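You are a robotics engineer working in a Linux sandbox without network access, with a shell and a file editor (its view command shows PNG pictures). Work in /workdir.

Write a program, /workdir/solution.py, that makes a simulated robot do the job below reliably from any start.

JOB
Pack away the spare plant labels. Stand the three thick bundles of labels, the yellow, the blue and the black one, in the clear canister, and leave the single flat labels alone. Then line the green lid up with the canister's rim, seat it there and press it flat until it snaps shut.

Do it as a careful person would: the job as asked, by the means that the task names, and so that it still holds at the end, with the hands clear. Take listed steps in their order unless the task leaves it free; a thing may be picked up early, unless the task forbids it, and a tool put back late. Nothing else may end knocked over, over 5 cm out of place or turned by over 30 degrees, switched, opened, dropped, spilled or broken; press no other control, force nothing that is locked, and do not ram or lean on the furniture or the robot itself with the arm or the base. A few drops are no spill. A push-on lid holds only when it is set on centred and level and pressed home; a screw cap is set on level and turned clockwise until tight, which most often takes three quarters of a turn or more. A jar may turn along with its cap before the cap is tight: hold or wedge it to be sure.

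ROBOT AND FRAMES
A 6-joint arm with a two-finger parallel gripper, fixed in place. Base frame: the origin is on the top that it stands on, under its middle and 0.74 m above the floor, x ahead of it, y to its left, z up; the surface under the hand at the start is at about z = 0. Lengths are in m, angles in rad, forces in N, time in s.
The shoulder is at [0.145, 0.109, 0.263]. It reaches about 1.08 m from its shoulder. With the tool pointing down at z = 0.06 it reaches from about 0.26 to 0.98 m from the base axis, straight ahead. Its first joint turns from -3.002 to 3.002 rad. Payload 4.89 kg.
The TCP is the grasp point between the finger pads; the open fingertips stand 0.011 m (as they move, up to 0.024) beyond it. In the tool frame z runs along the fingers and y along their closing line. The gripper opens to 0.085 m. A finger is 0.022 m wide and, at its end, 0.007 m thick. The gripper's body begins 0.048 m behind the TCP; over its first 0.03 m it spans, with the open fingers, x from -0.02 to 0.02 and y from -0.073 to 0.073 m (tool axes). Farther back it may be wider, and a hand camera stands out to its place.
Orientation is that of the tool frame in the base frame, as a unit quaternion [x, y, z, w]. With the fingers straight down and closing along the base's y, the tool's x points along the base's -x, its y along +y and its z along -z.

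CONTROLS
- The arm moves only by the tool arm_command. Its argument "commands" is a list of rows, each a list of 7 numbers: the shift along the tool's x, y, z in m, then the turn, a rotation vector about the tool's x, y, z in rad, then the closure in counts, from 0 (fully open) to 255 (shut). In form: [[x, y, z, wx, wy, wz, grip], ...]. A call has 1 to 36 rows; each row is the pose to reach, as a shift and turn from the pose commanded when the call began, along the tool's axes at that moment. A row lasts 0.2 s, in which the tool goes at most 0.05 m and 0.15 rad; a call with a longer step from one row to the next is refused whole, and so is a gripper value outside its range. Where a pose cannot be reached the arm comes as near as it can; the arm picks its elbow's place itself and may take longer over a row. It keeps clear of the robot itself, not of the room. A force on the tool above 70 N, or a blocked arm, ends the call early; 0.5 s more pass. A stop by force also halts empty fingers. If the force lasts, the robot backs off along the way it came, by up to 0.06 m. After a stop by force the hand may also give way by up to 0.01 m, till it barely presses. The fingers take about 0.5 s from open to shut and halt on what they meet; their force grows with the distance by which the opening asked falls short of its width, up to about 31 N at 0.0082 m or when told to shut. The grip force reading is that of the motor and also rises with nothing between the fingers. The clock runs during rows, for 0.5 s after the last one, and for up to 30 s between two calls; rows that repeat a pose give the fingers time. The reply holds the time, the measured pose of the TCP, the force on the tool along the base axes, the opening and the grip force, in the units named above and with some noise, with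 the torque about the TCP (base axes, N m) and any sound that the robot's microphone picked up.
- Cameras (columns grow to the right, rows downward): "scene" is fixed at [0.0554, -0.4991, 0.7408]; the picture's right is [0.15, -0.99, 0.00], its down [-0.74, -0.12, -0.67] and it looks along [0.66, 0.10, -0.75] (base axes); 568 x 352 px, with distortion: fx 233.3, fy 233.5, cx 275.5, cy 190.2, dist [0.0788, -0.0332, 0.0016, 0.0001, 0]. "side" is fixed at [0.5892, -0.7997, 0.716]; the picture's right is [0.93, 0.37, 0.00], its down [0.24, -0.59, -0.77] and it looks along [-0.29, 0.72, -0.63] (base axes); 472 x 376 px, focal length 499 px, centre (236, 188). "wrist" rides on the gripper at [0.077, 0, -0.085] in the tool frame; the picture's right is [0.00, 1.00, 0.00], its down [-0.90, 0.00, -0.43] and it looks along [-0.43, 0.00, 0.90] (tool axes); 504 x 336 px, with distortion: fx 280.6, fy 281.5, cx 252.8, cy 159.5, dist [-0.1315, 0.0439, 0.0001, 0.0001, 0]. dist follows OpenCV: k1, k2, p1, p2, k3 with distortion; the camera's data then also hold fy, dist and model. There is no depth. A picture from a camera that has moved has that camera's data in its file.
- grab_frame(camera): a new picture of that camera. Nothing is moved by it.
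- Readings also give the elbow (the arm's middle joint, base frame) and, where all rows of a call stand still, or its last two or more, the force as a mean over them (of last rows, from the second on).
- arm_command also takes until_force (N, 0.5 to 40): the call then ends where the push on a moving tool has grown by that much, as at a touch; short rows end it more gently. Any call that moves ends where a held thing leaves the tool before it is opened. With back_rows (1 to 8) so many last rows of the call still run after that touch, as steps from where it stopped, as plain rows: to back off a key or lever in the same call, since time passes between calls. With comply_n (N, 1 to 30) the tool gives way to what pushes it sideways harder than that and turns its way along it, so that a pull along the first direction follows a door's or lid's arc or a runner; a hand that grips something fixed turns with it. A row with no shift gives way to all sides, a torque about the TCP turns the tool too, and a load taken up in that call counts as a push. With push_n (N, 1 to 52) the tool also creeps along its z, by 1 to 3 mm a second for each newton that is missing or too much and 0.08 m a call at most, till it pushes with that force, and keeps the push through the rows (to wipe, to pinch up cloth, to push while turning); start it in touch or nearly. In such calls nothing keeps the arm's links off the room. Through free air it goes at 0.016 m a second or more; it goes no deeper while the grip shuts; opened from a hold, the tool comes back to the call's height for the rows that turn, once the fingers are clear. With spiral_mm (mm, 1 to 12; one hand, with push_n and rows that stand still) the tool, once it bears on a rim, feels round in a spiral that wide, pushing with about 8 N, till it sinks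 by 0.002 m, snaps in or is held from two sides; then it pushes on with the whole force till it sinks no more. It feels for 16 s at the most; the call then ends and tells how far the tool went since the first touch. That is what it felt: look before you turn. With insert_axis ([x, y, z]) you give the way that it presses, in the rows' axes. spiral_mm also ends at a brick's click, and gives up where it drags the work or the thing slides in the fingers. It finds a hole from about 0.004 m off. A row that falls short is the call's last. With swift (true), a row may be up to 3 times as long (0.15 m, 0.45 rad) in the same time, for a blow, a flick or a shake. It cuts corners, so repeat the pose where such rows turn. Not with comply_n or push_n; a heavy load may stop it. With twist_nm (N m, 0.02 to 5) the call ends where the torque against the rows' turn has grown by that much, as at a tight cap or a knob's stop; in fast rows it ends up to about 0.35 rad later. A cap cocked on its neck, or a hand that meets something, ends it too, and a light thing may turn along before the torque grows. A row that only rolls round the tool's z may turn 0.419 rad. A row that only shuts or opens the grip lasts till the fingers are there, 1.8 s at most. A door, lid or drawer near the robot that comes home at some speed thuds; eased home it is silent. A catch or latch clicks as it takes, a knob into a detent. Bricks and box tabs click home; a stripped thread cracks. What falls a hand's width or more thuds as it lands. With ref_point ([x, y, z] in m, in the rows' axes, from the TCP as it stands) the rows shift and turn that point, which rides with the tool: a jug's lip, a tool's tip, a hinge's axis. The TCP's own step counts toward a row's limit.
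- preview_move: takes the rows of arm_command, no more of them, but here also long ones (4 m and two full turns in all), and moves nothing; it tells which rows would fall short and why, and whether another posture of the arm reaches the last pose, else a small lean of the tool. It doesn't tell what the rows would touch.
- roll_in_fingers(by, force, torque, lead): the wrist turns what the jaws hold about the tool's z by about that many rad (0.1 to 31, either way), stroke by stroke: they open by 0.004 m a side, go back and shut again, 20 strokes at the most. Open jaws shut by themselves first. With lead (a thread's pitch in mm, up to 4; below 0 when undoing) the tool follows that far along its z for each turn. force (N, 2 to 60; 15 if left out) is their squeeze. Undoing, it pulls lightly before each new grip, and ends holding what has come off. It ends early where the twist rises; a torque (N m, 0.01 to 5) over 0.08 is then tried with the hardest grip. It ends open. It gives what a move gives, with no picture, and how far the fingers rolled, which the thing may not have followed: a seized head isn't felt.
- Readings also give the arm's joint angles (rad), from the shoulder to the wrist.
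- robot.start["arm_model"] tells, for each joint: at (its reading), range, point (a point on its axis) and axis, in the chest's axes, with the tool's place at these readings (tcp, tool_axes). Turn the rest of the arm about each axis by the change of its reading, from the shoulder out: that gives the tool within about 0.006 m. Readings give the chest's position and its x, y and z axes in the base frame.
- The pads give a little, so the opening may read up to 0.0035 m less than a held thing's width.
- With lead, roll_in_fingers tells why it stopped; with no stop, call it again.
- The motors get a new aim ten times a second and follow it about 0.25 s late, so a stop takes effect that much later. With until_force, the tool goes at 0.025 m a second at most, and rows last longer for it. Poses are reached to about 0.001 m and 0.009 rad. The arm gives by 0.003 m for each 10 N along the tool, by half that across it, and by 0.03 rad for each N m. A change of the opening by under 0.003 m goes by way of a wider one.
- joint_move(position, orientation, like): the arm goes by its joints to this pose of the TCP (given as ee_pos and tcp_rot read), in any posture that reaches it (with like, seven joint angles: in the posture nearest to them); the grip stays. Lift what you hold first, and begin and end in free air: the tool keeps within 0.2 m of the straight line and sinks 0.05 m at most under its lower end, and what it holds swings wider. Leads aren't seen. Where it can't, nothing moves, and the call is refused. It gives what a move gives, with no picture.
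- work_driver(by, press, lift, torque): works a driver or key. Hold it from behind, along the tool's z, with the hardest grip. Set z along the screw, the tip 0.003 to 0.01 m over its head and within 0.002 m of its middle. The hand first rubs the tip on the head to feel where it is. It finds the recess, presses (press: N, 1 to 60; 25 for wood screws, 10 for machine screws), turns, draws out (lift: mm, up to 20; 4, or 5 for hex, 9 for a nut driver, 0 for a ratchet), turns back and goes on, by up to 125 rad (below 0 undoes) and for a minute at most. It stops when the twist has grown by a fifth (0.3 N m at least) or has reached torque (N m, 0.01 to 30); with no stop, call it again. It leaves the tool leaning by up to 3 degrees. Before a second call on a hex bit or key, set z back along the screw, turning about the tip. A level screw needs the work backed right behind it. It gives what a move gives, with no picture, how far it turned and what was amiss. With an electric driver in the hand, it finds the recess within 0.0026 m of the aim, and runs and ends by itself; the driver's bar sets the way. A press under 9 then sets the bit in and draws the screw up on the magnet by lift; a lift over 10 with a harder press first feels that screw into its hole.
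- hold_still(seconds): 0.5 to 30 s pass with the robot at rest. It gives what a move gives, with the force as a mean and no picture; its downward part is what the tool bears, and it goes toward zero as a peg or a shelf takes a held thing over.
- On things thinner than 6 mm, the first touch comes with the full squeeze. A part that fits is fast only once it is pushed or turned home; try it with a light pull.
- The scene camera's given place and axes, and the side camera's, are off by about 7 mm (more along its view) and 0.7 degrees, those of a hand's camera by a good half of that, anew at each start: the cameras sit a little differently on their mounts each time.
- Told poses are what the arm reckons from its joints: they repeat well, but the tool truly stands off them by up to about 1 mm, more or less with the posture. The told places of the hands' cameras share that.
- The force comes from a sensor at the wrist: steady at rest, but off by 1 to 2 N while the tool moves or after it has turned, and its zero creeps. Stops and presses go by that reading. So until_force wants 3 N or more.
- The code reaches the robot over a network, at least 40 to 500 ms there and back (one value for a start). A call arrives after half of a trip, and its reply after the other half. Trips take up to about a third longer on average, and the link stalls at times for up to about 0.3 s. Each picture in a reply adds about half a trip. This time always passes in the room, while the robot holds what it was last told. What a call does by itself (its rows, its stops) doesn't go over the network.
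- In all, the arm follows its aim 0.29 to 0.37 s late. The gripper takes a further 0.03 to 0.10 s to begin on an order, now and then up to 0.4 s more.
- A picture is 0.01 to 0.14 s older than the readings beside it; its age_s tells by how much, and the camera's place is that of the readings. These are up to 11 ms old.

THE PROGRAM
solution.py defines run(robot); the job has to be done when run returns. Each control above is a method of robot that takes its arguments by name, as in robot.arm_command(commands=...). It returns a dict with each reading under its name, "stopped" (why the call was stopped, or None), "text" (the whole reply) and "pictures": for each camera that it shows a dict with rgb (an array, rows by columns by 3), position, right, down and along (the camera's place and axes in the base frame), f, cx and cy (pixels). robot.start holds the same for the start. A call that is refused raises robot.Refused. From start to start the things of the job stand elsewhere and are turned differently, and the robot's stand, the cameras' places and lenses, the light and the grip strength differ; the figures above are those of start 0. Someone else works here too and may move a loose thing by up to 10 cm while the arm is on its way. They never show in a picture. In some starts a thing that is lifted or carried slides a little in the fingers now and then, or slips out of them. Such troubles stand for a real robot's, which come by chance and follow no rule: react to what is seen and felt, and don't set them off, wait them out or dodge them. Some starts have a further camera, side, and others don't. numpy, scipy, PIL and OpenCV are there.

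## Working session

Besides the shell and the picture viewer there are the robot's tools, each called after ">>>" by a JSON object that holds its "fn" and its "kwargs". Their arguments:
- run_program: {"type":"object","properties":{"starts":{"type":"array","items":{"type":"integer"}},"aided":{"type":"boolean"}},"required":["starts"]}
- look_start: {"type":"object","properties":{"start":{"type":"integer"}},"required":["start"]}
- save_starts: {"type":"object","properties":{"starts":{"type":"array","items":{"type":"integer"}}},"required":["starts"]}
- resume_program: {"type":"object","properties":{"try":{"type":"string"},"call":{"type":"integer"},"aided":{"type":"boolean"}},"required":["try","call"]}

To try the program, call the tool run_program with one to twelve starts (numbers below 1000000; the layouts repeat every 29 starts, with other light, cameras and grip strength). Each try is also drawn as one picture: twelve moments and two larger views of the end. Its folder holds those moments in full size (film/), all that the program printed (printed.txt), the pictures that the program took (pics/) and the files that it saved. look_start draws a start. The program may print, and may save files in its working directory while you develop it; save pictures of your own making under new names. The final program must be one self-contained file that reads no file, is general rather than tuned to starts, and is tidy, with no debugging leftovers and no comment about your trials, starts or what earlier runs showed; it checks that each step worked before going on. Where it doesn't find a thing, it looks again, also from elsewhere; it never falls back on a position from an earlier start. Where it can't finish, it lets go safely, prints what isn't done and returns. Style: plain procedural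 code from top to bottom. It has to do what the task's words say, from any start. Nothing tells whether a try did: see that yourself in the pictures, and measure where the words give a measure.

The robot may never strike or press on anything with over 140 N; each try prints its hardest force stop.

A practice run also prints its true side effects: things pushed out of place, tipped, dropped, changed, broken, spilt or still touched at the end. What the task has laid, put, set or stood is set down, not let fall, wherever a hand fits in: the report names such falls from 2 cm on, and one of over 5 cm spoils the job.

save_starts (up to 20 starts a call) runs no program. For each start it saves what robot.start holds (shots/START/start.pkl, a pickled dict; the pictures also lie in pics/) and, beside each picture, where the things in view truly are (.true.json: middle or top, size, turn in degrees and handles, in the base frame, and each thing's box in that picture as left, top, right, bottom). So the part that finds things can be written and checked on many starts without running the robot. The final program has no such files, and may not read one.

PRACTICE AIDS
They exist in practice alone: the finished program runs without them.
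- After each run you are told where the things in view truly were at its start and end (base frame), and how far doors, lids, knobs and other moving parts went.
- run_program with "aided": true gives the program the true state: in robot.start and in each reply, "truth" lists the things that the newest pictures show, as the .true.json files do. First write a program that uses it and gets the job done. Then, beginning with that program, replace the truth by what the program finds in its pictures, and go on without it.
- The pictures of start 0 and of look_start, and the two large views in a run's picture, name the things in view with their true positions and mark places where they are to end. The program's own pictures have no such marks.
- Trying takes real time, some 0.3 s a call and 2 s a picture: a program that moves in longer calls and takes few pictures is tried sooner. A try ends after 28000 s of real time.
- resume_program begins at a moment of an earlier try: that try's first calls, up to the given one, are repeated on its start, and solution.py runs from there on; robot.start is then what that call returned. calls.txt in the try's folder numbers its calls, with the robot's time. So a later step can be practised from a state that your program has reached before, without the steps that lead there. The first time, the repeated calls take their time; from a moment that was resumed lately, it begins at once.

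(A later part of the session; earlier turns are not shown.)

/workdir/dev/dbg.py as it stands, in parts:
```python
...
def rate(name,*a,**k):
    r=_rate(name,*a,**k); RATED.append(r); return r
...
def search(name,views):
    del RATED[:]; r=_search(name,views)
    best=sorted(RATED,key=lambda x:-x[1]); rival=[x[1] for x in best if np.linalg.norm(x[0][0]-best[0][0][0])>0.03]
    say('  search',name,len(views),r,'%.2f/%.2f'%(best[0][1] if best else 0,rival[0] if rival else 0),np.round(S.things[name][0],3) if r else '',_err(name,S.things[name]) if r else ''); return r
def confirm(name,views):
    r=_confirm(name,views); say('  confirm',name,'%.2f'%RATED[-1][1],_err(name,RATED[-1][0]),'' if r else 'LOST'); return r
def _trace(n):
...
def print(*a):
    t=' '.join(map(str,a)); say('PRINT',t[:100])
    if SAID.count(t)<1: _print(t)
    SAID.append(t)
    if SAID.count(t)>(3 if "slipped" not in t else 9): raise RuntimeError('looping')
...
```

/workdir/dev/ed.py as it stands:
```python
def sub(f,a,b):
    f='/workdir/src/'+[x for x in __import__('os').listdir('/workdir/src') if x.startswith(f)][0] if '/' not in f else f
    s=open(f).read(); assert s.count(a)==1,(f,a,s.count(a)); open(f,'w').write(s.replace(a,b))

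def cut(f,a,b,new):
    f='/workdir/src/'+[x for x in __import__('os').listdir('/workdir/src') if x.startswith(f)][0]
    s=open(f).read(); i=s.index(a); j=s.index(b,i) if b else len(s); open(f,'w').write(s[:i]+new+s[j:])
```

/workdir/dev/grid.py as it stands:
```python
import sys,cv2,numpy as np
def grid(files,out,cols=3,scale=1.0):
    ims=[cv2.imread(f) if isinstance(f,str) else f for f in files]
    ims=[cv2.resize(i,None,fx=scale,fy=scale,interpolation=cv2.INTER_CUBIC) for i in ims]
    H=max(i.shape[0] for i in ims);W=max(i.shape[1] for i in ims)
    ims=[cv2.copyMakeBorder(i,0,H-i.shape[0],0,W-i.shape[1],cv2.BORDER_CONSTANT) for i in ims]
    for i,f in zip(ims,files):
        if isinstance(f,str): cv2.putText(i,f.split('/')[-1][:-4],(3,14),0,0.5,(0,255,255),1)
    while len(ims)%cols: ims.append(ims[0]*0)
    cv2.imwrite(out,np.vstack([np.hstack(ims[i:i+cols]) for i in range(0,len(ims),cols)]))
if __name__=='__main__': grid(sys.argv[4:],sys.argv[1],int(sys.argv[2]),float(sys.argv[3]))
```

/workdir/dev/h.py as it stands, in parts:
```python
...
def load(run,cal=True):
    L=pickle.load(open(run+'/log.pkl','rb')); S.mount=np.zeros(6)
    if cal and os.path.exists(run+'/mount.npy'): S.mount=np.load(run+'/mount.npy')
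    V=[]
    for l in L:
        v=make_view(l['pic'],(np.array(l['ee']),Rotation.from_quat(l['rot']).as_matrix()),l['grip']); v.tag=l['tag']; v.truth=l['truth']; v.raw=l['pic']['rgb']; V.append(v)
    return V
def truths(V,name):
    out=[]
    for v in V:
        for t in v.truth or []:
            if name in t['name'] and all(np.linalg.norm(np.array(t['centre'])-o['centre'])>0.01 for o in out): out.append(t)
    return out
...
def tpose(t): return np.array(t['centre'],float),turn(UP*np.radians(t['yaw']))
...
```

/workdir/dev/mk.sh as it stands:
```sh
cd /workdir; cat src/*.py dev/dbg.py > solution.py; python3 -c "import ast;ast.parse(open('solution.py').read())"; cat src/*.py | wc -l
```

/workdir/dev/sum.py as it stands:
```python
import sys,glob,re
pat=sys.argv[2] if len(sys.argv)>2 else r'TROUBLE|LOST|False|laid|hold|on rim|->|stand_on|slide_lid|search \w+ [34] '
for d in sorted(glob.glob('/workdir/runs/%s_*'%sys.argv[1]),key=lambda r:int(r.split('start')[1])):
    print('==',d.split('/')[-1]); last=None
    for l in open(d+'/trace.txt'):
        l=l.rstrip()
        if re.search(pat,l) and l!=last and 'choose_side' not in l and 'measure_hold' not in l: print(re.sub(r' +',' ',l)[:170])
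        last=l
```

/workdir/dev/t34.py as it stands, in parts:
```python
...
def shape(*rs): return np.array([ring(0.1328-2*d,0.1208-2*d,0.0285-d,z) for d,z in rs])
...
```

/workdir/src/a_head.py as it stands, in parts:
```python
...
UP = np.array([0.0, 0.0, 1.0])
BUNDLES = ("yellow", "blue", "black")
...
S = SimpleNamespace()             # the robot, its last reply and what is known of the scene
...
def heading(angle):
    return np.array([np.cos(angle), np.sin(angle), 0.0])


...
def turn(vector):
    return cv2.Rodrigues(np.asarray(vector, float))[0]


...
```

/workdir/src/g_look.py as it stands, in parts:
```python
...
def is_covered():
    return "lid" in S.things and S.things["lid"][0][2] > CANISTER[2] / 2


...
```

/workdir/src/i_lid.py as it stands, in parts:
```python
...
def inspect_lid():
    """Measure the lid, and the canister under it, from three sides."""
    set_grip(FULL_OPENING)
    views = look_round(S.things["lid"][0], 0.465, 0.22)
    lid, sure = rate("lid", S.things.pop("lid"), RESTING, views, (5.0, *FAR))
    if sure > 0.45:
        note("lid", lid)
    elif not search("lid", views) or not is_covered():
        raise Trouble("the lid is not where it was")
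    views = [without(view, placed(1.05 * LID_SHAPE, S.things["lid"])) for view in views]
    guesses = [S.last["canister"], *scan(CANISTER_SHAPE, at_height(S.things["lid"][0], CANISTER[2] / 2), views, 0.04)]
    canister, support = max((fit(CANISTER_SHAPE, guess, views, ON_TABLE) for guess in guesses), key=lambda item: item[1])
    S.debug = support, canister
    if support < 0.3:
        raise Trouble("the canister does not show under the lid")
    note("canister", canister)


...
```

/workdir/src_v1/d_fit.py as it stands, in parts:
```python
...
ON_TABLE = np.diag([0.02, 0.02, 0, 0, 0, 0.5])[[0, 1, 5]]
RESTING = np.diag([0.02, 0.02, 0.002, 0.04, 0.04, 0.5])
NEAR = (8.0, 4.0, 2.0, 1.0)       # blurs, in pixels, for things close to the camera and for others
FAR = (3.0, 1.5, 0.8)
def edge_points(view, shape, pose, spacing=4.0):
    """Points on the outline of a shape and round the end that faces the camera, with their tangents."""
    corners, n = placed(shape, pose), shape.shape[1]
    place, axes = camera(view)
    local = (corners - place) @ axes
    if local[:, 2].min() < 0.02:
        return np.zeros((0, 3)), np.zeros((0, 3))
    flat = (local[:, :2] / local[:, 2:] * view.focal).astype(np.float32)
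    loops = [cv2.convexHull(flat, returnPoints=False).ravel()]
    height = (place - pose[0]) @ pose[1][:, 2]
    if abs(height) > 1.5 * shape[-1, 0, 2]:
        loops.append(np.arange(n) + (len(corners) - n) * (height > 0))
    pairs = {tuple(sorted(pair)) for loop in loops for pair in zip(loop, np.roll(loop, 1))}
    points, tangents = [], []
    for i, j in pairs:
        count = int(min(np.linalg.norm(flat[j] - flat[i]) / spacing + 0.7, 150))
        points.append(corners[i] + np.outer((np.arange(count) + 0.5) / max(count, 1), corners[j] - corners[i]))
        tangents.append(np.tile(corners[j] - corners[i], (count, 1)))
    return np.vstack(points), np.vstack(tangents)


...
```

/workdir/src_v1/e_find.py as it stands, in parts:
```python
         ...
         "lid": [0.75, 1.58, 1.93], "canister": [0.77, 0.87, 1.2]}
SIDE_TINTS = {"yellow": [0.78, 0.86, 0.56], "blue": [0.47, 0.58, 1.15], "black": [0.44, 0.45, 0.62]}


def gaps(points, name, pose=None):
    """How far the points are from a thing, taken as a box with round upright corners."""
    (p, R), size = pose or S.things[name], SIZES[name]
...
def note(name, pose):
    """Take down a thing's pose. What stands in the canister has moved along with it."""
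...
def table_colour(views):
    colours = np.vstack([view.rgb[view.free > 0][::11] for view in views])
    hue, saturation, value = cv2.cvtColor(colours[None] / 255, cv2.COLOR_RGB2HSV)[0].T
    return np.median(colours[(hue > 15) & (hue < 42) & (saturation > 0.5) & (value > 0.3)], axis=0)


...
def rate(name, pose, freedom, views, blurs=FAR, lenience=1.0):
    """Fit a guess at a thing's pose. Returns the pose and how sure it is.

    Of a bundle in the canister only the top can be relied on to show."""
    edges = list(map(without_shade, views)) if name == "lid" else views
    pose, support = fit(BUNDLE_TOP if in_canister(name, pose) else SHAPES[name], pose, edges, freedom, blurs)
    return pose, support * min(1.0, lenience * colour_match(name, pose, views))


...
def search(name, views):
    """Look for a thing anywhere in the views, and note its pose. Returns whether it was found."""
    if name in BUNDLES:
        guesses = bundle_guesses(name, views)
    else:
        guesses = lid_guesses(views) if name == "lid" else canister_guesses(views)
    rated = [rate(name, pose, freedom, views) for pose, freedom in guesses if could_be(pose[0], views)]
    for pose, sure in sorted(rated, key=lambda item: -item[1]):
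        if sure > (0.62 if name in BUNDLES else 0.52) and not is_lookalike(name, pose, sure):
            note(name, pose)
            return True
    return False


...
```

```bash
cd /workdir; python3 - <<'E'
exec(open('dev/ed.py').read())
sub('d_','''    """Points on the outline of a shape and round the end that faces the camera, with their tangents."""''','''    """Points on the outline of a shape and, if it is tall, round the end that faces the camera, with their tangents."""''')
sub('d_','if abs(height) > 1.5 * shape[-1, 0, 2]:','if abs(height) > 1.5 * shape[-1, 0, 2] > 0.05:')
E
cat > dev/t35.py <<'E'
exec(open('/workdir/dev/h.py').read())
D=[]
for r in sorted(glob.glob('runs/06[2-9]_*/log.pkl')):
    run=r[:-8]; L=pickle.load(open(r,'rb')); V=load(run,False); D.append((run,L,V,table_colour(V[:14])))
rng=np.random.default_rng(0)
for bl in ((5.0,*FAR),(5.0,3.0,1.5),(8.,4.,2.)):
    E={'top':[],'round':[],'survey':[]}; F=[]
    for run,L,V,wood in D:
        S.wood=wood
        for k,l in enumerate(L):
            S.mount=L[max(k,17)]['mount']; t=[t for t in l['truth'] or [] if 'canister lid' in t['name']]
            if k==13: t=truths(V[:17],'canister lid')
            if not t or t[0]['tilt']>1: continue
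            t=t[0]; p,R=tpose(t); p[2]-=0.0005*(p[2]<0.1 or p[2]>0.19)
            if k==13: key='survey'; vs,fr=V[:14],ON_TABLE
            elif l['tag'] in('touch_lid','slide_lid'): key='top'; vs,fr=[V[k]],ON_TABLE
            elif k>17 and l['tag']=='look_from' and L[k-1]['tag']==L[k-2]['tag']=='look_from' and p[2]>0.1: key='round'; vs,fr=V[k-2:k+1],RESTING
            else: continue
            pose,s=rate('lid',(p,R),fr,vs,bl)
            E[key].append([*1000*(pose[0]-p),np.degrees(np.arccos(min(1,pose[1][2,2]))),s])
            if key!='survey':
              for _ in range(2):
                pose,s=rate('lid',(p+rng.uniform(0.015,0.06)*heading(np.radians(t['yaw'])+rng.choice([0,np.pi/2,0.6,np.pi,4.5])),R@turn(UP*rng.normal()*0.1)),fr,vs,bl)
                if np.linalg.norm(pose[0]-p)>0.006: F.append(s)
    print(bl,'false',len(F),np.round(np.sort(F)[-6:],2),*['\n  %s m%s s%s min %.2f maxtilt %.1f'%(k,np.round(np.mean(e,0),2),np.round(np.std(e,0),2),np.min(e,0)[-1],np.max(e,0)[3]) for k,e in E.items() if e])
E
python3 dev/t35.py
```

```text
(5.0, 3.0, 1.5, 0.8) false 99 [0.3  0.3  0.31 0.32 0.43 0.46] 
  top m[0.49 0.16 0.   0.   0.68] s[0.97 0.68 0.   0.   0.08] min 0.49 maxtilt 0.0 
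  round m[ 0.4   0.4  -0.16  1.13  0.66] s[0.88 0.54 0.43 0.42 0.04] min 0.60 maxtilt 1.8 
  survey m[ 0.83 -0.51  0.    0.    0.76] s[0.87 0.47 0.   0.   0.02] min 0.72 maxtilt 0.0
(5.0, 3.0, 1.5) false 91 [0.43 0.43 0.44 0.44 0.46 0.46] 
  top m[0.52 0.16 0.   0.   0.79] s[0.97 0.68 0.   0.   0.04] min 0.68 maxtilt 0.0 
  round m[ 0.37  0.25 -0.15  0.93  0.77] s[0.89 0.49 0.38 0.31 0.03] min 0.72 maxtilt 1.6 
  survey m[ 0.93 -0.37  0.    0.    0.83] s[0.86 0.44 0.   0.   0.02] min 0.80 maxtilt 0.0
(8.0, 4.0, 2.0) false 68 [0.42 0.43 0.46 0.47 0.48 0.53] 
  top m[0.51 0.14 0.   0.   0.82] s[0.98 0.7  0.   0.   0.03] min 0.75 maxtilt 0.0 
  round m[ 0.36  0.23 -0.11  0.87  0.81] s[0.9  0.49 0.35 0.27 0.02] min 0.77 maxtilt 1.5 
  survey m[ 0.96 -0.27  0.    0.    0.85] s[0.86 0.44 0.   0.   0.02] min 0.82 maxtilt 0.0
```

```bash
cd /workdir; python3 - <<'E'
exec(open('dev/ed.py').read())
sub('e_','''SIDE_TINTS = {"yellow": [0.78, 0.86, 0.56], "blue": [0.47, 0.58, 1.15], "black": [0.44, 0.45, 0.62]}
''','''SIDE_TINTS = {"yellow": [0.78, 0.86, 0.56], "blue": [0.47, 0.58, 1.15], "black": [0.44, 0.45, 0.62]}

# How sure a fit has to be to find a thing anew, and to confirm it where it is expected.
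SURE = {"canister": (0.52, 0.42), "lid": (0.64, 0.62), **dict.fromkeys(BUNDLES, (0.62, 0.55))}
''')
sub('e_','''    edges = list(map(without_shade, views)) if name == "lid" else views
''','''    edges, blurs = (list(map(without_shade, views)), NEAR[:3]) if name == "lid" else (views, blurs)
''')
sub('e_','sure > (0.62 if name in BUNDLES else 0.52)','sure > SURE[name][0]')
cut('e_','def confirm','','''def confirm(name, views, freedom=ON_TABLE):
    """Refine a thing's pose with new views, or forget it if it isn't there. Returns whether it is."""
    pose, sure = rate(name, S.things.pop(name), freedom, views, (5.0, *FAR), 1.5 if name in BUNDLES else 1.0)
    if sure > SURE[name][1]:
        note(name, pose)
    return name in S.things


''')
sub('i_','''    lid, sure = rate("lid", S.things.pop("lid"), RESTING, views, (5.0, *FAR))
    if sure > 0.45:
        note("lid", lid)
    elif not search("lid", views) or not is_covered():
''','''    if not (confirm("lid", views, RESTING) or search("lid", views) and is_covered()):
''')
s=open('dev/dbg.py').read().replace("def confirm(name,views):\n    r=_confirm(name,views)","def confirm(name,views,*a):\n    r=_confirm(name,views,*a)"); open('dev/dbg.py','w').write(s)
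s=open('src/i_lid.py').read().replace('0.998','0.997'); open('src/i_lid.py','w').write(s)
E
sh dev/mk.sh
```

```text
1385
```

>>> {"fn": "run_program", "kwargs": {"starts": [22,23,24,25,26,27,28], "aided": true}}

```text
start 22: the program ran to its end; ended at 442 s after 243 calls; force stops 0; side effects: none; picture: runs/065_start22/film.png
truly, at the start (base frame, m): bundle of plant labels middle [0.716, -0.081, 0.069], turned 104.0 degrees; label canister middle [0.387, -0.471, 0.092], turned 38.0 degrees; bundle of plant labels middle [0.202, -0.237, 0.069], turned 168.0 degrees; bundle of plant labels middle [0.376, -0.085, 0.069], turned 19.0 degrees; plant mister trigger middle [0.894, -0.278, 0.18], turned to -0.0 degrees (shut 0.0, open 20.0); canister lid middle [0.594, -0.042, 0.014], turned 135.0 degrees; plant mister middle [0.866, -0.265, 0.112], turned 155.0 degrees
truly, at the end (base frame, m): bundle of plant labels middle [0.407, -0.495, 0.073], turned 127.0 degrees; label canister middle [0.388, -0.472, 0.092], turned 37.0 degrees; bundle of plant labels middle [0.371, -0.448, 0.073], turned 127.0 degrees; bundle of plant labels middle [0.389, -0.472, 0.073], turned -53.0 degrees; canister lid middle [0.388, -0.472, 0.179], turned -144.0 degrees; garden marker middle [0.487, -0.567, 0.009], turned 131.0 degrees; marker cap middle [0.528, -0.532, 0.01], turned 131.0 degrees; wooden dibber middle [0.56, -0.373, 0.007], turned -141.0 degrees; plant label middle [0.392, -0.272, 0.001], turned 133.0 degrees; plant label middle [0.413, -0.246, 0.001], turned 140.0 degrees; seed packet middle [0.441, -0.715, 0.02], turned 140.0 degrees
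truly, parts that move: plant mister trigger turns from 0 (shut) to 20 (open) degrees: -0 at the start, -0 to -0 on the way, -0 at the end; soil blocker plunger slides from 0 (shut) to 53 (open) mm: -0 at the start, -0 to -0 on the way, -0 at the end
Done: the three bundles stand in the canister, and its lid has snapped shut.

start 23: the program ran to its end; ended at 485 s after 287 calls; force stops 0; side effects: none; picture: runs/065_start23/film.png
truly, at the start (base frame, m): bundle of plant labels middle [0.311, 0.41, 0.069], turned 27.0 degrees; label canister middle [0.588, 0.191, 0.092], turned -58.0 degrees; bundle of plant labels middle [0.556, 0.074, 0.069], turned 170.0 degrees; bundle of plant labels middle [0.354, 0.051, 0.069], turned 8.0 degrees
truly, at the end (base frame, m): bundle of plant labels middle [0.615, 0.205, 0.073], turned 33.0 degrees; label canister middle [0.59, 0.191, 0.092], turned -57.0 degrees; bundle of plant labels middle [0.564, 0.175, 0.073], turned -147.0 degrees; bundle of plant labels middle [0.589, 0.19, 0.073], turned 33.0 degrees; canister lid middle [0.59, 0.191, 0.179], turned -58.0 degrees; garden marker middle [0.708, 0.346, 0.009], turned -139.0 degrees; plant label middle [0.414, 0.251, 0.001], turned -137.0 degrees; marker cap middle [0.673, 0.387, 0.01], turned -139.0 degrees; seed packet middle [0.537, -0.012, 0.001], turned 41.0 degrees; plant label middle [0.387, 0.272, 0.001], turned -130.0 degrees; soil block middle [0.759, -0.026, 0.026], turned -139.0 degrees
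truly, parts that move: soil blocker plunger slides from 0 (shut) to 53 (open) mm: -0 at the start, -0 to -0 on the way, -0 at the end; plant mister trigger turns from 0 (shut) to 20 (open) degrees: -0 at the start, -0 to -0 on the way, -0 at the end
Done: the three bundles stand in the canister, and its lid has snapped shut.

start 24: the program ran to its end; ended at 441 s after 242 calls; force stops 0; side effects: none; picture: runs/065_start24/film.png
truly, at the start (base frame, m): bundle of plant labels middle [0.438, -0.107, 0.069], turned -49.0 degrees; label canister middle [0.299, -0.305, 0.092], turned -151.0 degrees; bundle of plant labels middle [0.214, -0.415, 0.069], turned 34.0 degrees; bundle of plant labels middle [0.332, -0.057, 0.069], turned 157.0 degrees; canister lid middle [0.594, -0.042, 0.014], turned 135.0 degrees; plant label middle [0.454, -0.194, 0.001], turned 138.0 degrees; plant label middle [0.433, -0.22, 0.001], turned 133.0 degrees
truly, at the end (base frame, m): bundle of plant labels middle [0.315, -0.331, 0.073], turned -61.0 degrees; label canister middle [0.299, -0.305, 0.092], turned -151.0 degrees; bundle of plant labels middle [0.286, -0.281, 0.073], turned 118.0 degrees; bundle of plant labels middle [0.299, -0.306, 0.073], turned 119.0 degrees; canister lid middle [0.299, -0.305, 0.179], turned 29.0 degrees; plant label middle [0.392, -0.272, 0.001], turned 133.0 degrees; plant label middle [0.413, -0.246, 0.001], turned 140.0 degrees; plant label middle [0.433, -0.22, 0.001], turned 133.0 degrees; plant label middle [0.454, -0.194, 0.001], turned 138.0 degrees; seed packet middle [0.129, -0.395, 0.001], turned -49.0 degrees
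truly, parts that move: plant mister trigger turns from 0 (shut) to 20 (open) degrees: -0 at the start, -0 to -0 on the way, -0 at the end
Done: the three bundles stand in the canister, and its lid has snapped shut.

start 25: the program ran to its end; ended at 951 s after 492 calls; force stops 0; side effects: none; picture: runs/065_start25/film.png
truly, at the start (base frame, m): bundle of plant labels middle [0.408, -0.385, 0.069], turned -164.0 degrees; label canister middle [0.363, -0.545, 0.092], turned -129.0 degrees; bundle of plant labels middle [0.243, -0.335, 0.069], turned 47.0 degrees; bundle of plant labels middle [0.44, -0.045, 0.069], turned -113.0 degrees; soil block middle [0.079, -0.653, 0.026], turned 131.0 degrees; soil block middle [0.043, -0.684, 0.026], turned 131.0 degrees; seed packet middle [0.094, -0.431, 0.001], turned -49.0 degrees
truly, at the end (base frame, m): bundle of plant labels middle [0.386, -0.564, 0.073], turned -39.0 degrees; label canister middle [0.363, -0.546, 0.092], turned -129.0 degrees; bundle of plant labels middle [0.34, -0.527, 0.073], turned 141.0 degrees; bundle of plant labels middle [0.362, -0.545, 0.073], turned 141.0 degrees; canister lid middle [0.363, -0.546, 0.179], turned -129.0 degrees; garden marker middle [0.452, -0.602, 0.009], turned 131.0 degrees; seed packet middle [0.405, -0.75, 0.02], turned 140.0 degrees; wooden dibber middle [0.525, -0.408, 0.007], turned -141.0 degrees; plant label middle [0.357, -0.308, 0.001], turned 133.0 degrees
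truly, parts that move: plant mister trigger turns from 0 (shut) to 20 (open) degrees: -0 at the start, -0 to -0 on the way, -0 at the end; soil blocker plunger slides from 0 (shut) to 53 (open) mm: -0 at the start, -0 to -0 on the way, -0 at the end
the yellow bundle slipped out
the yellow bundle is not where it was
the black bundle slipped out
Done: the three bundles stand in the canister, and its lid has snapped shut.

start 26: the program ran to its end; ended at 444 s after 251 calls; force stops 0; side effects: none; picture: runs/065_start26/film.png
truly, at the start (base frame, m): bundle of plant labels middle [0.653, -0.159, 0.069], turned -45.0 degrees; label canister middle [0.289, -0.469, 0.092], turned 99.0 degrees; bundle of plant labels middle [0.359, -0.322, 0.069], turned 54.0 degrees; bundle of plant labels middle [0.409, -0.119, 0.069], turned -179.0 degrees; canister lid middle [0.594, -0.042, 0.014], turned 135.0 degrees; plant label middle [0.454, -0.194, 0.001], turned 138.0 degrees; plant label middle [0.433, -0.22, 0.001], turned 133.0 degrees; plant label middle [0.413, -0.246, 0.001], turned 140.0 degrees
truly, at the end (base frame, m): bundle of plant labels middle [0.318, -0.467, 0.073], turned -170.0 degrees; label canister middle [0.289, -0.47, 0.092], turned 100.0 degrees; bundle of plant labels middle [0.26, -0.475, 0.073], turned 11.0 degrees; bundle of plant labels middle [0.289, -0.471, 0.073], turned -169.0 degrees; canister lid middle [0.289, -0.47, 0.179], turned 100.0 degrees; seed packet middle [0.129, -0.395, 0.001], turned -49.0 degrees; soil block middle [0.115, -0.618, 0.026], turned 131.0 degrees; soil block middle [0.154, -0.663, 0.026], turned 130.0 degrees; garden marker middle [0.487, -0.567, 0.009], turned 131.0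 degrees; soil block middle [0.189, -0.703, 0.026], turned 132.0 degrees; plant label middle [0.392, -0.272, 0.001], turned 133.0 degrees; marker cap middle [0.528, -0.532, 0.01], turned 131.0 degrees; soil block middle [0.078, -0.649, 0.026], turned 131.0 degrees
truly, parts that move: plant mister trigger turns from 0 (shut) to 20 (open) degrees: -0 at the start, -0 to -0 on the way, -0 at the end
Done: the three bundles stand in the canister, and its lid has snapped shut.

start 27: the program ran to its end; ended at 403 s after 241 calls; force stops 0; side effects: none; picture: runs/065_start27/film.png
truly, at the start (base frame, m): bundle of plant labels middle [0.626, -0.305, 0.069], turned 46.0 degrees; label canister middle [0.363, -0.514, 0.092], turned 98.0 degrees; bundle of plant labels middle [0.218, -0.471, 0.069], turned 54.0 degrees; bundle of plant labels middle [0.526, -0.25, 0.069], turned -46.0 degrees; canister lid middle [0.559, -0.078, 0.014], turned 135.0 degrees
truly, at the end (base frame, m): bundle of plant labels middle [0.391, -0.511, 0.073], turned 9.0 degrees; label canister middle [0.363, -0.515, 0.092], turned 99.0 degrees; bundle of plant labels middle [0.332, -0.52, 0.073], turned 8.0 degrees; bundle of plant labels middle [0.362, -0.516, 0.073], turned 8.0 degrees; canister lid middle [0.362, -0.515, 0.18], turned -81.0 degrees; garden marker middle [0.452, -0.602, 0.009], turned 131.0 degrees; marker cap middle [0.493, -0.567, 0.01], turned 131.0 degrees; wooden dibber middle [0.525, -0.408, 0.007], turned -141.0 degrees; plant label middle [0.357, -0.308, 0.001], turned 133.0 degrees; seed packet middle [0.405, -0.75, 0.02], turned 140.0 degrees; plant label middle [0.378, -0.281, 0.001], turned 140.0 degrees
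truly, parts that move: plant mister trigger turns from 0 (shut) to 20 (open) degrees: -0 at the start, -0 to -0 on the way, -0 at the end
Done: the three bundles stand in the canister, and its lid has snapped shut.

start 28: the program ran to its end; ended at 449 s after 246 calls; force stops 0; side effects: none; picture: runs/065_start28/film.png
truly, at the start (base frame, m): bundle of plant labels middle [0.705, -0.272, 0.069], turned 14.0 degrees; label canister middle [0.267, -0.475, 0.092], turned 19.0 degrees; bundle of plant labels middle [0.274, -0.293, 0.069], turned 111.0 degrees; bundle of plant labels middle [0.359, -0.028, 0.069], turned 16.0 degrees; canister lid middle [0.594, -0.042, 0.014], turned 135.0 degrees
truly, at the end (base frame, m): bundle of plant labels middle [0.277, -0.504, 0.073], turned -71.0 degrees; label canister middle [0.267, -0.475, 0.092], turned 19.0 degrees; bundle of plant labels middle [0.258, -0.451, 0.073], turned 109.0 degrees; bundle of plant labels middle [0.268, -0.478, 0.073], turned -71.0 degrees; canister lid middle [0.267, -0.475, 0.179], turned -162.0 degrees; soil block middle [0.115, -0.618, 0.026], turned 131.0 degrees; seed packet middle [0.129, -0.395, 0.001], turned -49.0 degrees; soil block middle [0.154, -0.663, 0.026], turned 130.0 degrees; soil block middle [0.189, -0.703, 0.026], turned 132.0 degrees; soil block middle [0.078, -0.649, 0.026], turned 131.0 degrees; garden marker middle [0.487, -0.567, 0.009], turned 131.0 degrees; soil block middle [0.117, -0.694, 0.026], turned 132.0 degrees; soil block middle [0.225, -0.744, 0.026], turned 131.0 degrees; plant label middle [0.392, -0.272, 0.001], turned 133.0 degrees
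truly, parts that move: plant mister trigger turns from 0 (shut) to 20 (open) degrees: -0 at the start, -0 to -0 on the way, -0 at the end; soil blocker plunger slides from 0 (shut) to 53 (open) mm: -0 at the start, -0 to -0 on the way, -0 at the end
Done: the three bundles stand in the canister, and its lid has snapped shut.
```

```bash
cd /workdir; python3 dev/sum.py 065 'TROUBLE|LOST|False|laid|hold|on rim|stand_on|put_lid' | sed 's/| lid.*| can/|/'
```

```text
== 065_start22
33 306s hold [-63. -0. 32.] e[-2 5 2] y-2.7 t1/1
33 315s laid, can 0.52 e[ 0 -5 0] y-0.6 t0/0
36 340s on rim [ 15.9 -3.6 -17.4] -67.2 t1.2 true [ 17 -3 -18] -67 t0 | 0.76 e[-1 0 0] y-0.9 t0/0
40 380s on rim [ 1.7 0.7 -17.4] -16.0 t1.5 true [ 2 1 -18] -16 t0 | 0.83 e[-1 0 0] y-0.0 t0/0
44 420s on rim [0.1 0.1 0.8] 1.0 t1.0 true [0 1 0] 1 t0 | 0.86 e[-1 0 0] y-0.0 t0/0
== 065_start23
20 136s confirm canister 0.41 e[1 1 0] y1.5 t0/0 LOST
29 209s stand_on_table
41 354s hold [-65. -0. 35.] e[-2 -2 1] y0.2 t0/1
41 362s laid, can 0.68 e[5 1 0] y1.6 t0/0
44 386s on rim [ 4.2 6.9 -17.5] 39.6 t0.8 true [ 4 7 -18] 39 t0 | 0.76 e[1 0 0] y0.2 t0/0
48 425s on rim [ -1.2 0.9 -17.5] 15.7 t0.8 true [ 0 0 -18] 17 t0 | 0.84 e[1 0 0] y-0.8 t0/0
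52 464s on rim [-0.5 0.5 0.2] 0.2 t1.0 true [0 0 0] 1 t0 | 0.86 e[1 0 0] y-0.2 t0/0
== 065_start24
33 307s hold [-66. -1. 31.] e[1 1 0] y-2.5 t1/0
33 316s laid, can 0.67 e[2 6 0] y0.3 t0/0
36 336s on rim [ -7.3 7.1 -16.8] 36.4 t0.7 true [ -7 7 -18] 37 t0 | 0.77 e[-1 1 0] y-0.4 t0/0
40 378s on rim [ -2.2 1.5 -16.9] 14.9 t0.8 true [ -1 1 -18] 17 t0 | 0.86 e[-1 1 0] y-1.2 t0/0
44 420s on rim [-1.3 0.4 0.8] -1.8 t0.9 true [0 0 0] 0 t0 | 0.89 e[-1 1 0] y-1.2 t0/0
== 065_start25
18 130s TROUBLE the yellow bundle slipped out
23 175s TROUBLE the yellow bundle slipped out
26 197s search yellow 3 False 0.34/0.33
42 273s confirm yellow 0.18 e[ 0 1 -2] y-39.5 t89/90 LOST
42 273s TROUBLE the yellow bundle is not where it was
47 322s stand_on_table
52 382s TROUBLE the yellow bundle slipped out
65 527s TROUBLE the black bundle slipped out
70 567s stand_on_table
70 573s TROUBLE the black bundle slipped out
75 617s stand_on_table
87 792s hold [-60. 1. 39.] e[-1 5 1] y-0.9 t0/1
87 802s laid, can 0.52 e[ 1 -5 0] y-2.7 t0/0
90 830s on rim [ 9.9 1. -17.2] 43.4 t1.0 true [ 10 1 -18] 43 t0 | 0.76 e[0 1 0] y0.1 t0/0
94 878s on rim [ 0.8 1.2 -17. ] 15.8 t1.0 true [ 1 1 -18] 16 t0 | 0.83 e[0 0 0] y-0.2 t0/0
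98 926s on rim [-0.1 -0.3 0.7] -1.1 t1.2 true [ 0 -1 0] 0 t0 | 0.83 e[0 1 0] y-0.8 t0/0
== 065_start26
33 310s hold [-61. 0. 41.] e[-3 -5 1] y0.1 t0/1
33 320s laid, can 0.63 e[-3 -6 0] y-3.7 t0/0
36 344s on rim [ -8.2 -5.6 -16.9] 36.3 t0.7 true [ -9 -7 -18] 36 t0 | 0.80 e[-1 0 0] y0.7 t0/0
40 383s on rim [ -1.6 -0.3 -16.9] 15.3 t1.0 true [ -1 0 -18] 15 t0 | 0.83 e[-1 0 0] y0.6 t0/0
44 423s on rim [-0.1 -0.3 0.9] 0.4 t1.3 true [0 0 0] 0 t0 | 0.86 e[-1 0 0] y0.4 t0/0
== 065_start27
33 278s hold [-68. -1. 37.] e[ 6 -4 2] y-2.6 t1/1
33 287s laid, can 0.63 e[ 4 -3 0] y-0.5 t0/0
36 306s on rim [ 11.9 -0.8 -17.6] 46.3 t1.0 true [ 12 -1 -18] 47 t0 | 0.79 e[0 1 0] y-0.4 t0/0
40 344s on rim [ -0.6 1.7 -17.1] 16.3 t1.3 true [ 0 2 -18] 16 t0 | 0.85 e[0 0 0] y0.7 t0/0
44 383s on rim [ 0.4 -0.1 0.7] -0.0 t1.1 true [0 0 0] 0 t0 | 0.88 e[0 0 0] y-0.7 t0/0
== 065_start28
33 308s hold [-68. -0. 34.] e[-4 -5 1] y2.5 t0/1
33 317s laid, can 0.65 e[-2 -3 0] y-6.7 t0/0
36 342s on rim [-13. -6.1 -16.7] 43.1 t0.8 true [-13 -6 -18] 44 t0 | 0.74 e[0 0 0] y-0.5 t0/0
40 384s on rim [ -1.3 0.1 -16.5] 16.1 t0.8 true [ -1 0 -18] 17 t0 | 0.84 e[-1 0 0] y-0.8 t0/0
44 427s on rim [ 0.4 -0.2 1.3] 0.1 t0.4 true [1 0 0] 1 t0 | 0.85 e[-1 0 0] y-0.2 t0/0
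```

>>> {"fn": "run_program", "kwargs": {"starts": [0,1,2,4,5,6,8], "aided": true}}

```text
start 0: the program ran to its end; ended at 664 s after 341 calls; force stops 0; side effects: canister was pushed out of place; picture: runs/066_start0/film.png
truly, at the start (base frame, m): bundle of plant labels middle [0.588, -0.18, 0.069], turned -57.0 degrees; label canister middle [0.363, -0.44, 0.092], turned 174.0 degrees; bundle of plant labels middle [0.224, -0.248, 0.069], turned 169.0 degrees; bundle of plant labels middle [0.479, -0.091, 0.069], turned 156.0 degrees
truly, at the end (base frame, m): bundle of plant labels middle [0.321, -0.452, 0.073], turned -136.0 degrees; label canister middle [0.341, -0.43, 0.092], turned 135.0 degrees; bundle of plant labels middle [0.361, -0.41, 0.073], turned -136.0 degrees; bundle of plant labels middle [0.341, -0.43, 0.073], turned 44.0 degrees; canister lid middle [0.347, -0.437, 0.178], turned 133.0 degrees; plant label middle [0.392, -0.272, 0.001], turned 133.0 degrees; garden marker middle [0.487, -0.567, 0.009], turned 131.0 degrees; marker cap middle [0.528, -0.532, 0.01], turned 131.0 degrees; plant label middle [0.413, -0.246, 0.001], turned 140.0 degrees; seed packet middle [0.129, -0.395, 0.001], turned -49.0 degrees; wooden dibber middle [0.56, -0.373, 0.007], turned -141.0 degrees; plant label middle [0.433, -0.22, 0.001], turned 133.0 degrees; plant label middle [0.454, -0.194, 0.001], turned 138.0 degrees; soil block middle [0.115, -0.618, 0.026], turned 131.0 degrees; soil block middle [0.154, -0.663, 0.026], turned 130.0 degrees; seed packet middle [0.441, -0.715, 0.02], turned 140.0 degrees
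truly, parts that move: seed packet flap turns from 0 (shut) to 180 (open) degrees: 0 at the start, 0 to 0 on the way, 0 at the end
                                                     ^^^^^^^^^^^^^^^^^^^^^^^^^^^^^^^^
RuntimeError: looping inspect_lid

start 1: the program ran to its end; ended at 452 s after 246 calls; force stops 0; side effects: none; picture: runs/066_start1/film.png
truly, at the start (base frame, m): bundle of plant labels middle [0.452, 0.051, 0.069], turned 21.0 degrees; label canister middle [0.529, -0.262, 0.092], turned -1.0 degrees; bundle of plant labels middle [0.301, -0.177, 0.069], turned 88.0 degrees; bundle of plant labels middle [0.385, -0.126, 0.069], turned -156.0 degrees; plant mister trigger middle [0.829, 0.235, 0.18], turned to -0.0 degrees (shut 0.0, open 20.0); plant mister middle [0.8, 0.225, 0.112], turned -160.0 degrees; canister lid middle [0.45, 0.19, 0.014], turned 180.0 degrees
truly, at the end (base frame, m): bundle of plant labels middle [0.53, -0.293, 0.073], turned -91.0 degrees; label canister middle [0.53, -0.262, 0.092], turned -1.0 degrees; bundle of plant labels middle [0.529, -0.235, 0.073], turned 89.0 degrees; bundle of plant labels middle [0.529, -0.264, 0.073], turned -91.0 degrees; canister lid middle [0.53, -0.262, 0.179], turned 179.0 degrees; plant label middle [0.47, -0.115, 0.001], turned 178.0 degrees; plant label middle [0.466, -0.082, 0.001], turned -175.0 degrees; garden marker middle [0.745, -0.257, 0.009], turned 176.0 degrees; seed packet middle [0.371, -0.388, 0.001], turned -4.0 degrees; marker cap middle [0.749, -0.203, 0.01], turned 176.0 degrees; plant label middle [0.462, -0.049, 0.001], turned 178.0 degrees; wooden dibber middle [0.66, -0.067, 0.007], turned -96.0 degrees
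truly, parts that move: plant mister trigger turns from 0 (shut) to 20 (open) degrees: -0 at the start, -0 to -0 on the way, -0 at the end; soil blocker plunger slides from 0 (shut) to 53 (open) mm: -0 at the start, -0 to -0 on the way, -0 at the end
Done: the three bundles stand in the canister, and its lid has snapped shut.

start 2: the program ran to its end; ended at 605 s after 298 calls; force stops 0; side effects: none; picture: runs/066_start2/film.png
truly, at the start (base frame, m): bundle of plant labels middle [0.745, -0.167, 0.069], turned 47.0 degrees; label canister middle [0.327, -0.54, 0.092], turned -19.0 degrees; bundle of plant labels middle [0.15, -0.304, 0.069], turned -167.0 degrees; bundle of plant labels middle [0.325, -0.202, 0.069], turned -175.0 degrees; plant label middle [0.357, -0.308, 0.001], turned 133.0 degrees; plant label middle [0.378, -0.281, 0.001], turned 140.0 degrees; plant label middle [0.398, -0.255, 0.001], turned 133.0 degrees; plant label middle [0.419, -0.229, 0.001], turned 138.0 degrees; wooden dibber middle [0.525, -0.408, 0.007], turned -141.0 degrees
truly, at the end (base frame, m): bundle of plant labels middle [0.336, -0.512, 0.073], turned 72.0 degrees; label canister middle [0.327, -0.54, 0.092], turned -19.0 degrees; bundle of plant labels middle [0.318, -0.568, 0.073], turned -109.0 degrees; bundle of plant labels middle [0.328, -0.54, 0.073], turned -109.0 degrees; canister lid middle [0.327, -0.54, 0.179], turned 161.0 degrees; garden marker middle [0.452, -0.602, 0.009], turned 131.0 degrees; marker cap middle [0.493, -0.567, 0.01], turned 131.0 degrees; seed packet middle [0.405, -0.75, 0.02], turned 140.0 degrees; soil block middle [0.119, -0.698, 0.026], turned 130.0 degrees; soil block middle [0.154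, -0.739, 0.026], turned 132.0 degrees; soil block middle [0.079, -0.653, 0.026], turned 131.0 degrees; wooden dibber middle [0.525, -0.408, 0.007], turned -141.0 degrees; plant label middle [0.357, -0.308, 0.001], turned 133.0 degrees; soil block middle [0.189, -0.78, 0.026], turned 131.0 degrees
truly, parts that move: plant mister trigger turns from 0 (shut) to 20 (open) degrees: -0 at the start, -0 to -0 on the way, -0 at the end; soil blocker plunger slides from 0 (shut) to 53 (open) mm: -0 at the start, -0 to -0 on the way, -0 at the end
the yellow bundle slipped out
Done: the three bundles stand in the canister, and its lid has snapped shut.

start 4: the program ran to its end; ended at 464 s after 245 calls; force stops 0; side effects: none; picture: runs/066_start4/film.png
truly, at the start (base frame, m): bundle of plant labels middle [0.61, 0.147, 0.069], turned -65.0 degrees; label canister middle [0.506, -0.122, 0.092], turned 167.0 degrees; bundle of plant labels middle [0.303, -0.222, 0.069], turned -160.0 degrees; bundle of plant labels middle [0.451, 0.223, 0.069], turned -172.0 degrees; canister lid middle [0.45, 0.34, 0.014], turned 180.0 degrees; plant mister trigger middle [0.829, 0.385, 0.18], turned to -0.0 degrees (shut 0.0, open 20.0)
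truly, at the end (base frame, m): bundle of plant labels middle [0.5, -0.152, 0.073], turned -103.0 degrees; label canister middle [0.506, -0.123, 0.092], turned 168.0 degrees; bundle of plant labels middle [0.512, -0.099, 0.073], turned -102.0 degrees; bundle of plant labels middle [0.508, -0.125, 0.073], turned 78.0 degrees; canister lid middle [0.506, -0.123, 0.179], turned 168.0 degrees; plant label middle [0.47, 0.035, 0.001], turned 178.0 degrees; seed packet middle [0.371, -0.238, 0.001], turned -4.0 degrees; plant label middle [0.466, 0.068, 0.001], turned -175.0 degrees; garden marker middle [0.745, -0.107, 0.009], turned 176.0 degrees; plant label middle [0.462, 0.101, 0.001], turned 178.0 degrees; marker cap middle [0.749, -0.053, 0.01], turned 176.0 degrees
truly, parts that move: plant mister trigger turns from 0 (shut) to 20 (open) degrees: -0 at the start, -0 to -0 on the way, -0 at the end; soil blocker plunger slides from 0 (shut) to 53 (open) mm: -0 at the start, -0 to -0 on the way, -0 at the end; seed packet flap turns from 0 (shut) to 180 (open) degrees: 0 at the start, 0 to 0 on the way, 0 at the end
Done: the three bundles stand in the canister, and its lid has snapped shut.

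start 5: the program ran to its end; ended at 438 s after 248 calls; force stops 0; side effects: none; picture: runs/066_start5/film.png
truly, at the start (base frame, m): bundle of plant labels middle [0.461, -0.301, 0.069], turned 139.0 degrees; label canister middle [0.378, -0.433, 0.092], turned -133.0 degrees; bundle of plant labels middle [0.246, -0.277, 0.069], turned -157.0 degrees; bundle of plant labels middle [0.515, -0.142, 0.069], turned 33.0 degrees; canister lid middle [0.594, -0.042, 0.014], turned 135.0 degrees
truly, at the end (base frame, m): bundle of plant labels middle [0.401, -0.453, 0.073], turned 138.0 degrees; label canister middle [0.378, -0.433, 0.092], turned -133.0 degrees; bundle of plant labels middle [0.357, -0.415, 0.073], turned 137.0 degrees; bundle of plant labels middle [0.379, -0.434, 0.073], turned -43.0 degrees; canister lid middle [0.378, -0.433, 0.179], turned -132.0 degrees; garden marker middle [0.487, -0.567, 0.009], turned 131.0 degrees; marker cap middle [0.528, -0.532, 0.01], turned 131.0 degrees; plant label middle [0.392, -0.272, 0.001], turned 133.0 degrees; plant label middle [0.413, -0.246, 0.001], turned 140.0 degrees; wooden dibber middle [0.56, -0.373, 0.007], turned -141.0 degrees; plant label middle [0.433, -0.22, 0.001], turned 133.0 degrees
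truly, parts that move: plant mister trigger turns from 0 (shut) to 20 (open) degrees: -0 at the start, -0 to -0 on the way, -0 at the end; soil blocker plunger slides from 0 (shut) to 53 (open) mm: -0 at the start, -0 to -0 on the way, -0 at the end
Done: the three bundles stand in the canister, and its lid has snapped shut.

start 6: the program ran to its end; ended at 785 s after 368 calls; force stops 0; side effects: none; picture: runs/066_start6/film.png
truly, at the start (base frame, m): bundle of plant labels middle [0.664, 0.02, 0.069], turned 60.0 degrees; label canister middle [0.643, -0.403, 0.092], turned 96.0 degrees; bundle of plant labels middle [0.505, -0.194, 0.069], turned 22.0 degrees; bundle of plant labels middle [0.297, -0.255, 0.013], turned 170.0 degrees
truly, at the end (base frame, m): bundle of plant labels middle [0.673, -0.403, 0.073], turned -175.0 degrees; label canister middle [0.643, -0.404, 0.092], turned 95.0 degrees; bundle of plant labels middle [0.618, -0.406, 0.073], turned 5.0 degrees; bundle of plant labels middle [0.645, -0.406, 0.073], turned -176.0 degrees; canister lid middle [0.643, -0.404, 0.179], turned -85.0 degrees; soil block middle [0.631, -0.564, 0.026], turned 176.0 degrees; soil block middle [0.685, -0.568, 0.026], turned 176.0 degrees; soil block middle [0.578, -0.56, 0.026], turned 175.0 degrees; soil block middle [0.518, -0.556, 0.026], turned 176.0 degrees; garden marker middle [0.745, -0.257, 0.009], turned 176.0 degrees; seed packet middle [0.817, -0.394, 0.02], turned -175.0 degrees; soil block middle [0.627, -0.612, 0.026], turned 176.0 degrees; soil block middle [0.68, -0.616, 0.026], turned 177.0 degrees; soil block middle [0.573, -0.608, 0.026], turned 177.0 degrees; seed packet middle [0.806, -0.466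, 0.003], turned 124.0 degrees; seed packet middle [0.84, -0.44, 0.005], turned -174.0 degrees
truly, parts that move: soil blocker plunger slides from 0 (shut) to 53 (open) mm: -0 at the start, -0 to -0 on the way, -0 at the end; plant mister trigger turns from 0 (shut) to 20 (open) degrees: -0 at the start, -0 to -0 on the way, -0 at the end
the yellow bundle slipped out
the yellow bundle is not where it was
Done: the three bundles stand in the canister, and its lid has snapped shut.

start 8: the program ran to its end; ended at 412 s after 239 calls; force stops 0; side effects: none; picture: runs/066_start8/film.png
truly, at the start (base frame, m): bundle of plant labels middle [0.727, -0.137, 0.069], turned -163.0 degrees; label canister middle [0.319, -0.325, 0.092], turned -18.0 degrees; bundle of plant labels middle [0.229, -0.226, 0.069], turned -98.0 degrees; bundle of plant labels middle [0.39, -0.064, 0.069], turned -52.0 degrees
truly, at the end (base frame, m): bundle of plant labels middle [0.329, -0.296, 0.073], turned 71.0 degrees; label canister middle [0.32, -0.325, 0.092], turned -19.0 degrees; bundle of plant labels middle [0.311, -0.35, 0.073], turned -109.0 degrees; bundle of plant labels middle [0.321, -0.323, 0.073], turned -109.0 degrees; canister lid middle [0.32, -0.325, 0.179], turned 160.0 degrees; plant label middle [0.392, -0.272, 0.001], turned 133.0 degrees; plant label middle [0.413, -0.246, 0.001], turned 140.0 degrees; plant label middle [0.433, -0.22, 0.001], turned 133.0 degrees; plant label middle [0.454, -0.194, 0.001], turned 138.0 degrees; seed packet middle [0.129, -0.395, 0.001], turned -49.0 degrees
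truly, parts that move: plant mister trigger turns from 0 (shut) to 20 (open) degrees: -0 at the start, -0 to -0 on the way, -0 at the end; soil blocker plunger slides from 0 (shut) to 53 (open) mm: -0 at the start, -0 to -0 on the way, -0 at the end
Done: the three bundles stand in the canister, and its lid has snapped shut.
```

```bash
cd /workdir; python3 dev/sum.py 066 'TROUBLE|LOST|False|hold|stand_on|put_lid|turn_lid' | sed 's/| lid.*| can/|/'
```

```text
== 066_start0
33 339s hold [-66. 1. 34.] e[-4 -1 0] y-1.3 t0/0
36 371s turn_lid
40 421s turn_lid
44 466s turn_lid
48 509s confirm lid 0.60 e[ 1 -2 7] y2.7 t9/0 LOST
48 509s turn_lid
52 553s turn_lid
56 597s turn_lid
60 640s turn_lid
== 066_start1
33 315s hold [-67. -0. 34.] e[ 3 -4 1] y-1.8 t0/0
36 350s turn_lid
40 390s turn_lid
== 066_start2
18 134s TROUBLE the yellow bundle slipped out
23 178s stand_on_table
43 456s hold [-66. 0. 34.] e[ 0 -5 2] y-1.6 t0/1
46 493s turn_lid
50 537s turn_lid
== 066_start4
33 324s hold [-65. -0. 29.] e[-1 0 1] y-2.0 t0/0
36 354s turn_lid
40 398s turn_lid
== 066_start5
33 304s hold [-67. -0. 34.] e[ 1 -4 0] y-2.2 t0/0
36 337s turn_lid
40 376s turn_lid
== 066_start6
18 141s TROUBLE the yellow bundle slipped out
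23 186s stand_on_table
23 193s TROUBLE the yellow bundle slipped out
27 232s confirm yellow 0.28 e[-4 -8 0] y-12.6 t88/90 LOST
27 232s TROUBLE the yellow bundle is not where it was
32 279s stand_on_table
41 397s stand_on_table
57 628s hold [-59. 0. 45.] e[ 1 -1 2] y-1.5 t1/1
60 665s turn_lid
64 712s turn_lid
== 066_start8
33 286s hold [-62. 0. 40.] e[-2 0 0] y-0.3 t0/1
36 314s turn_lid
40 353s turn_lid
```

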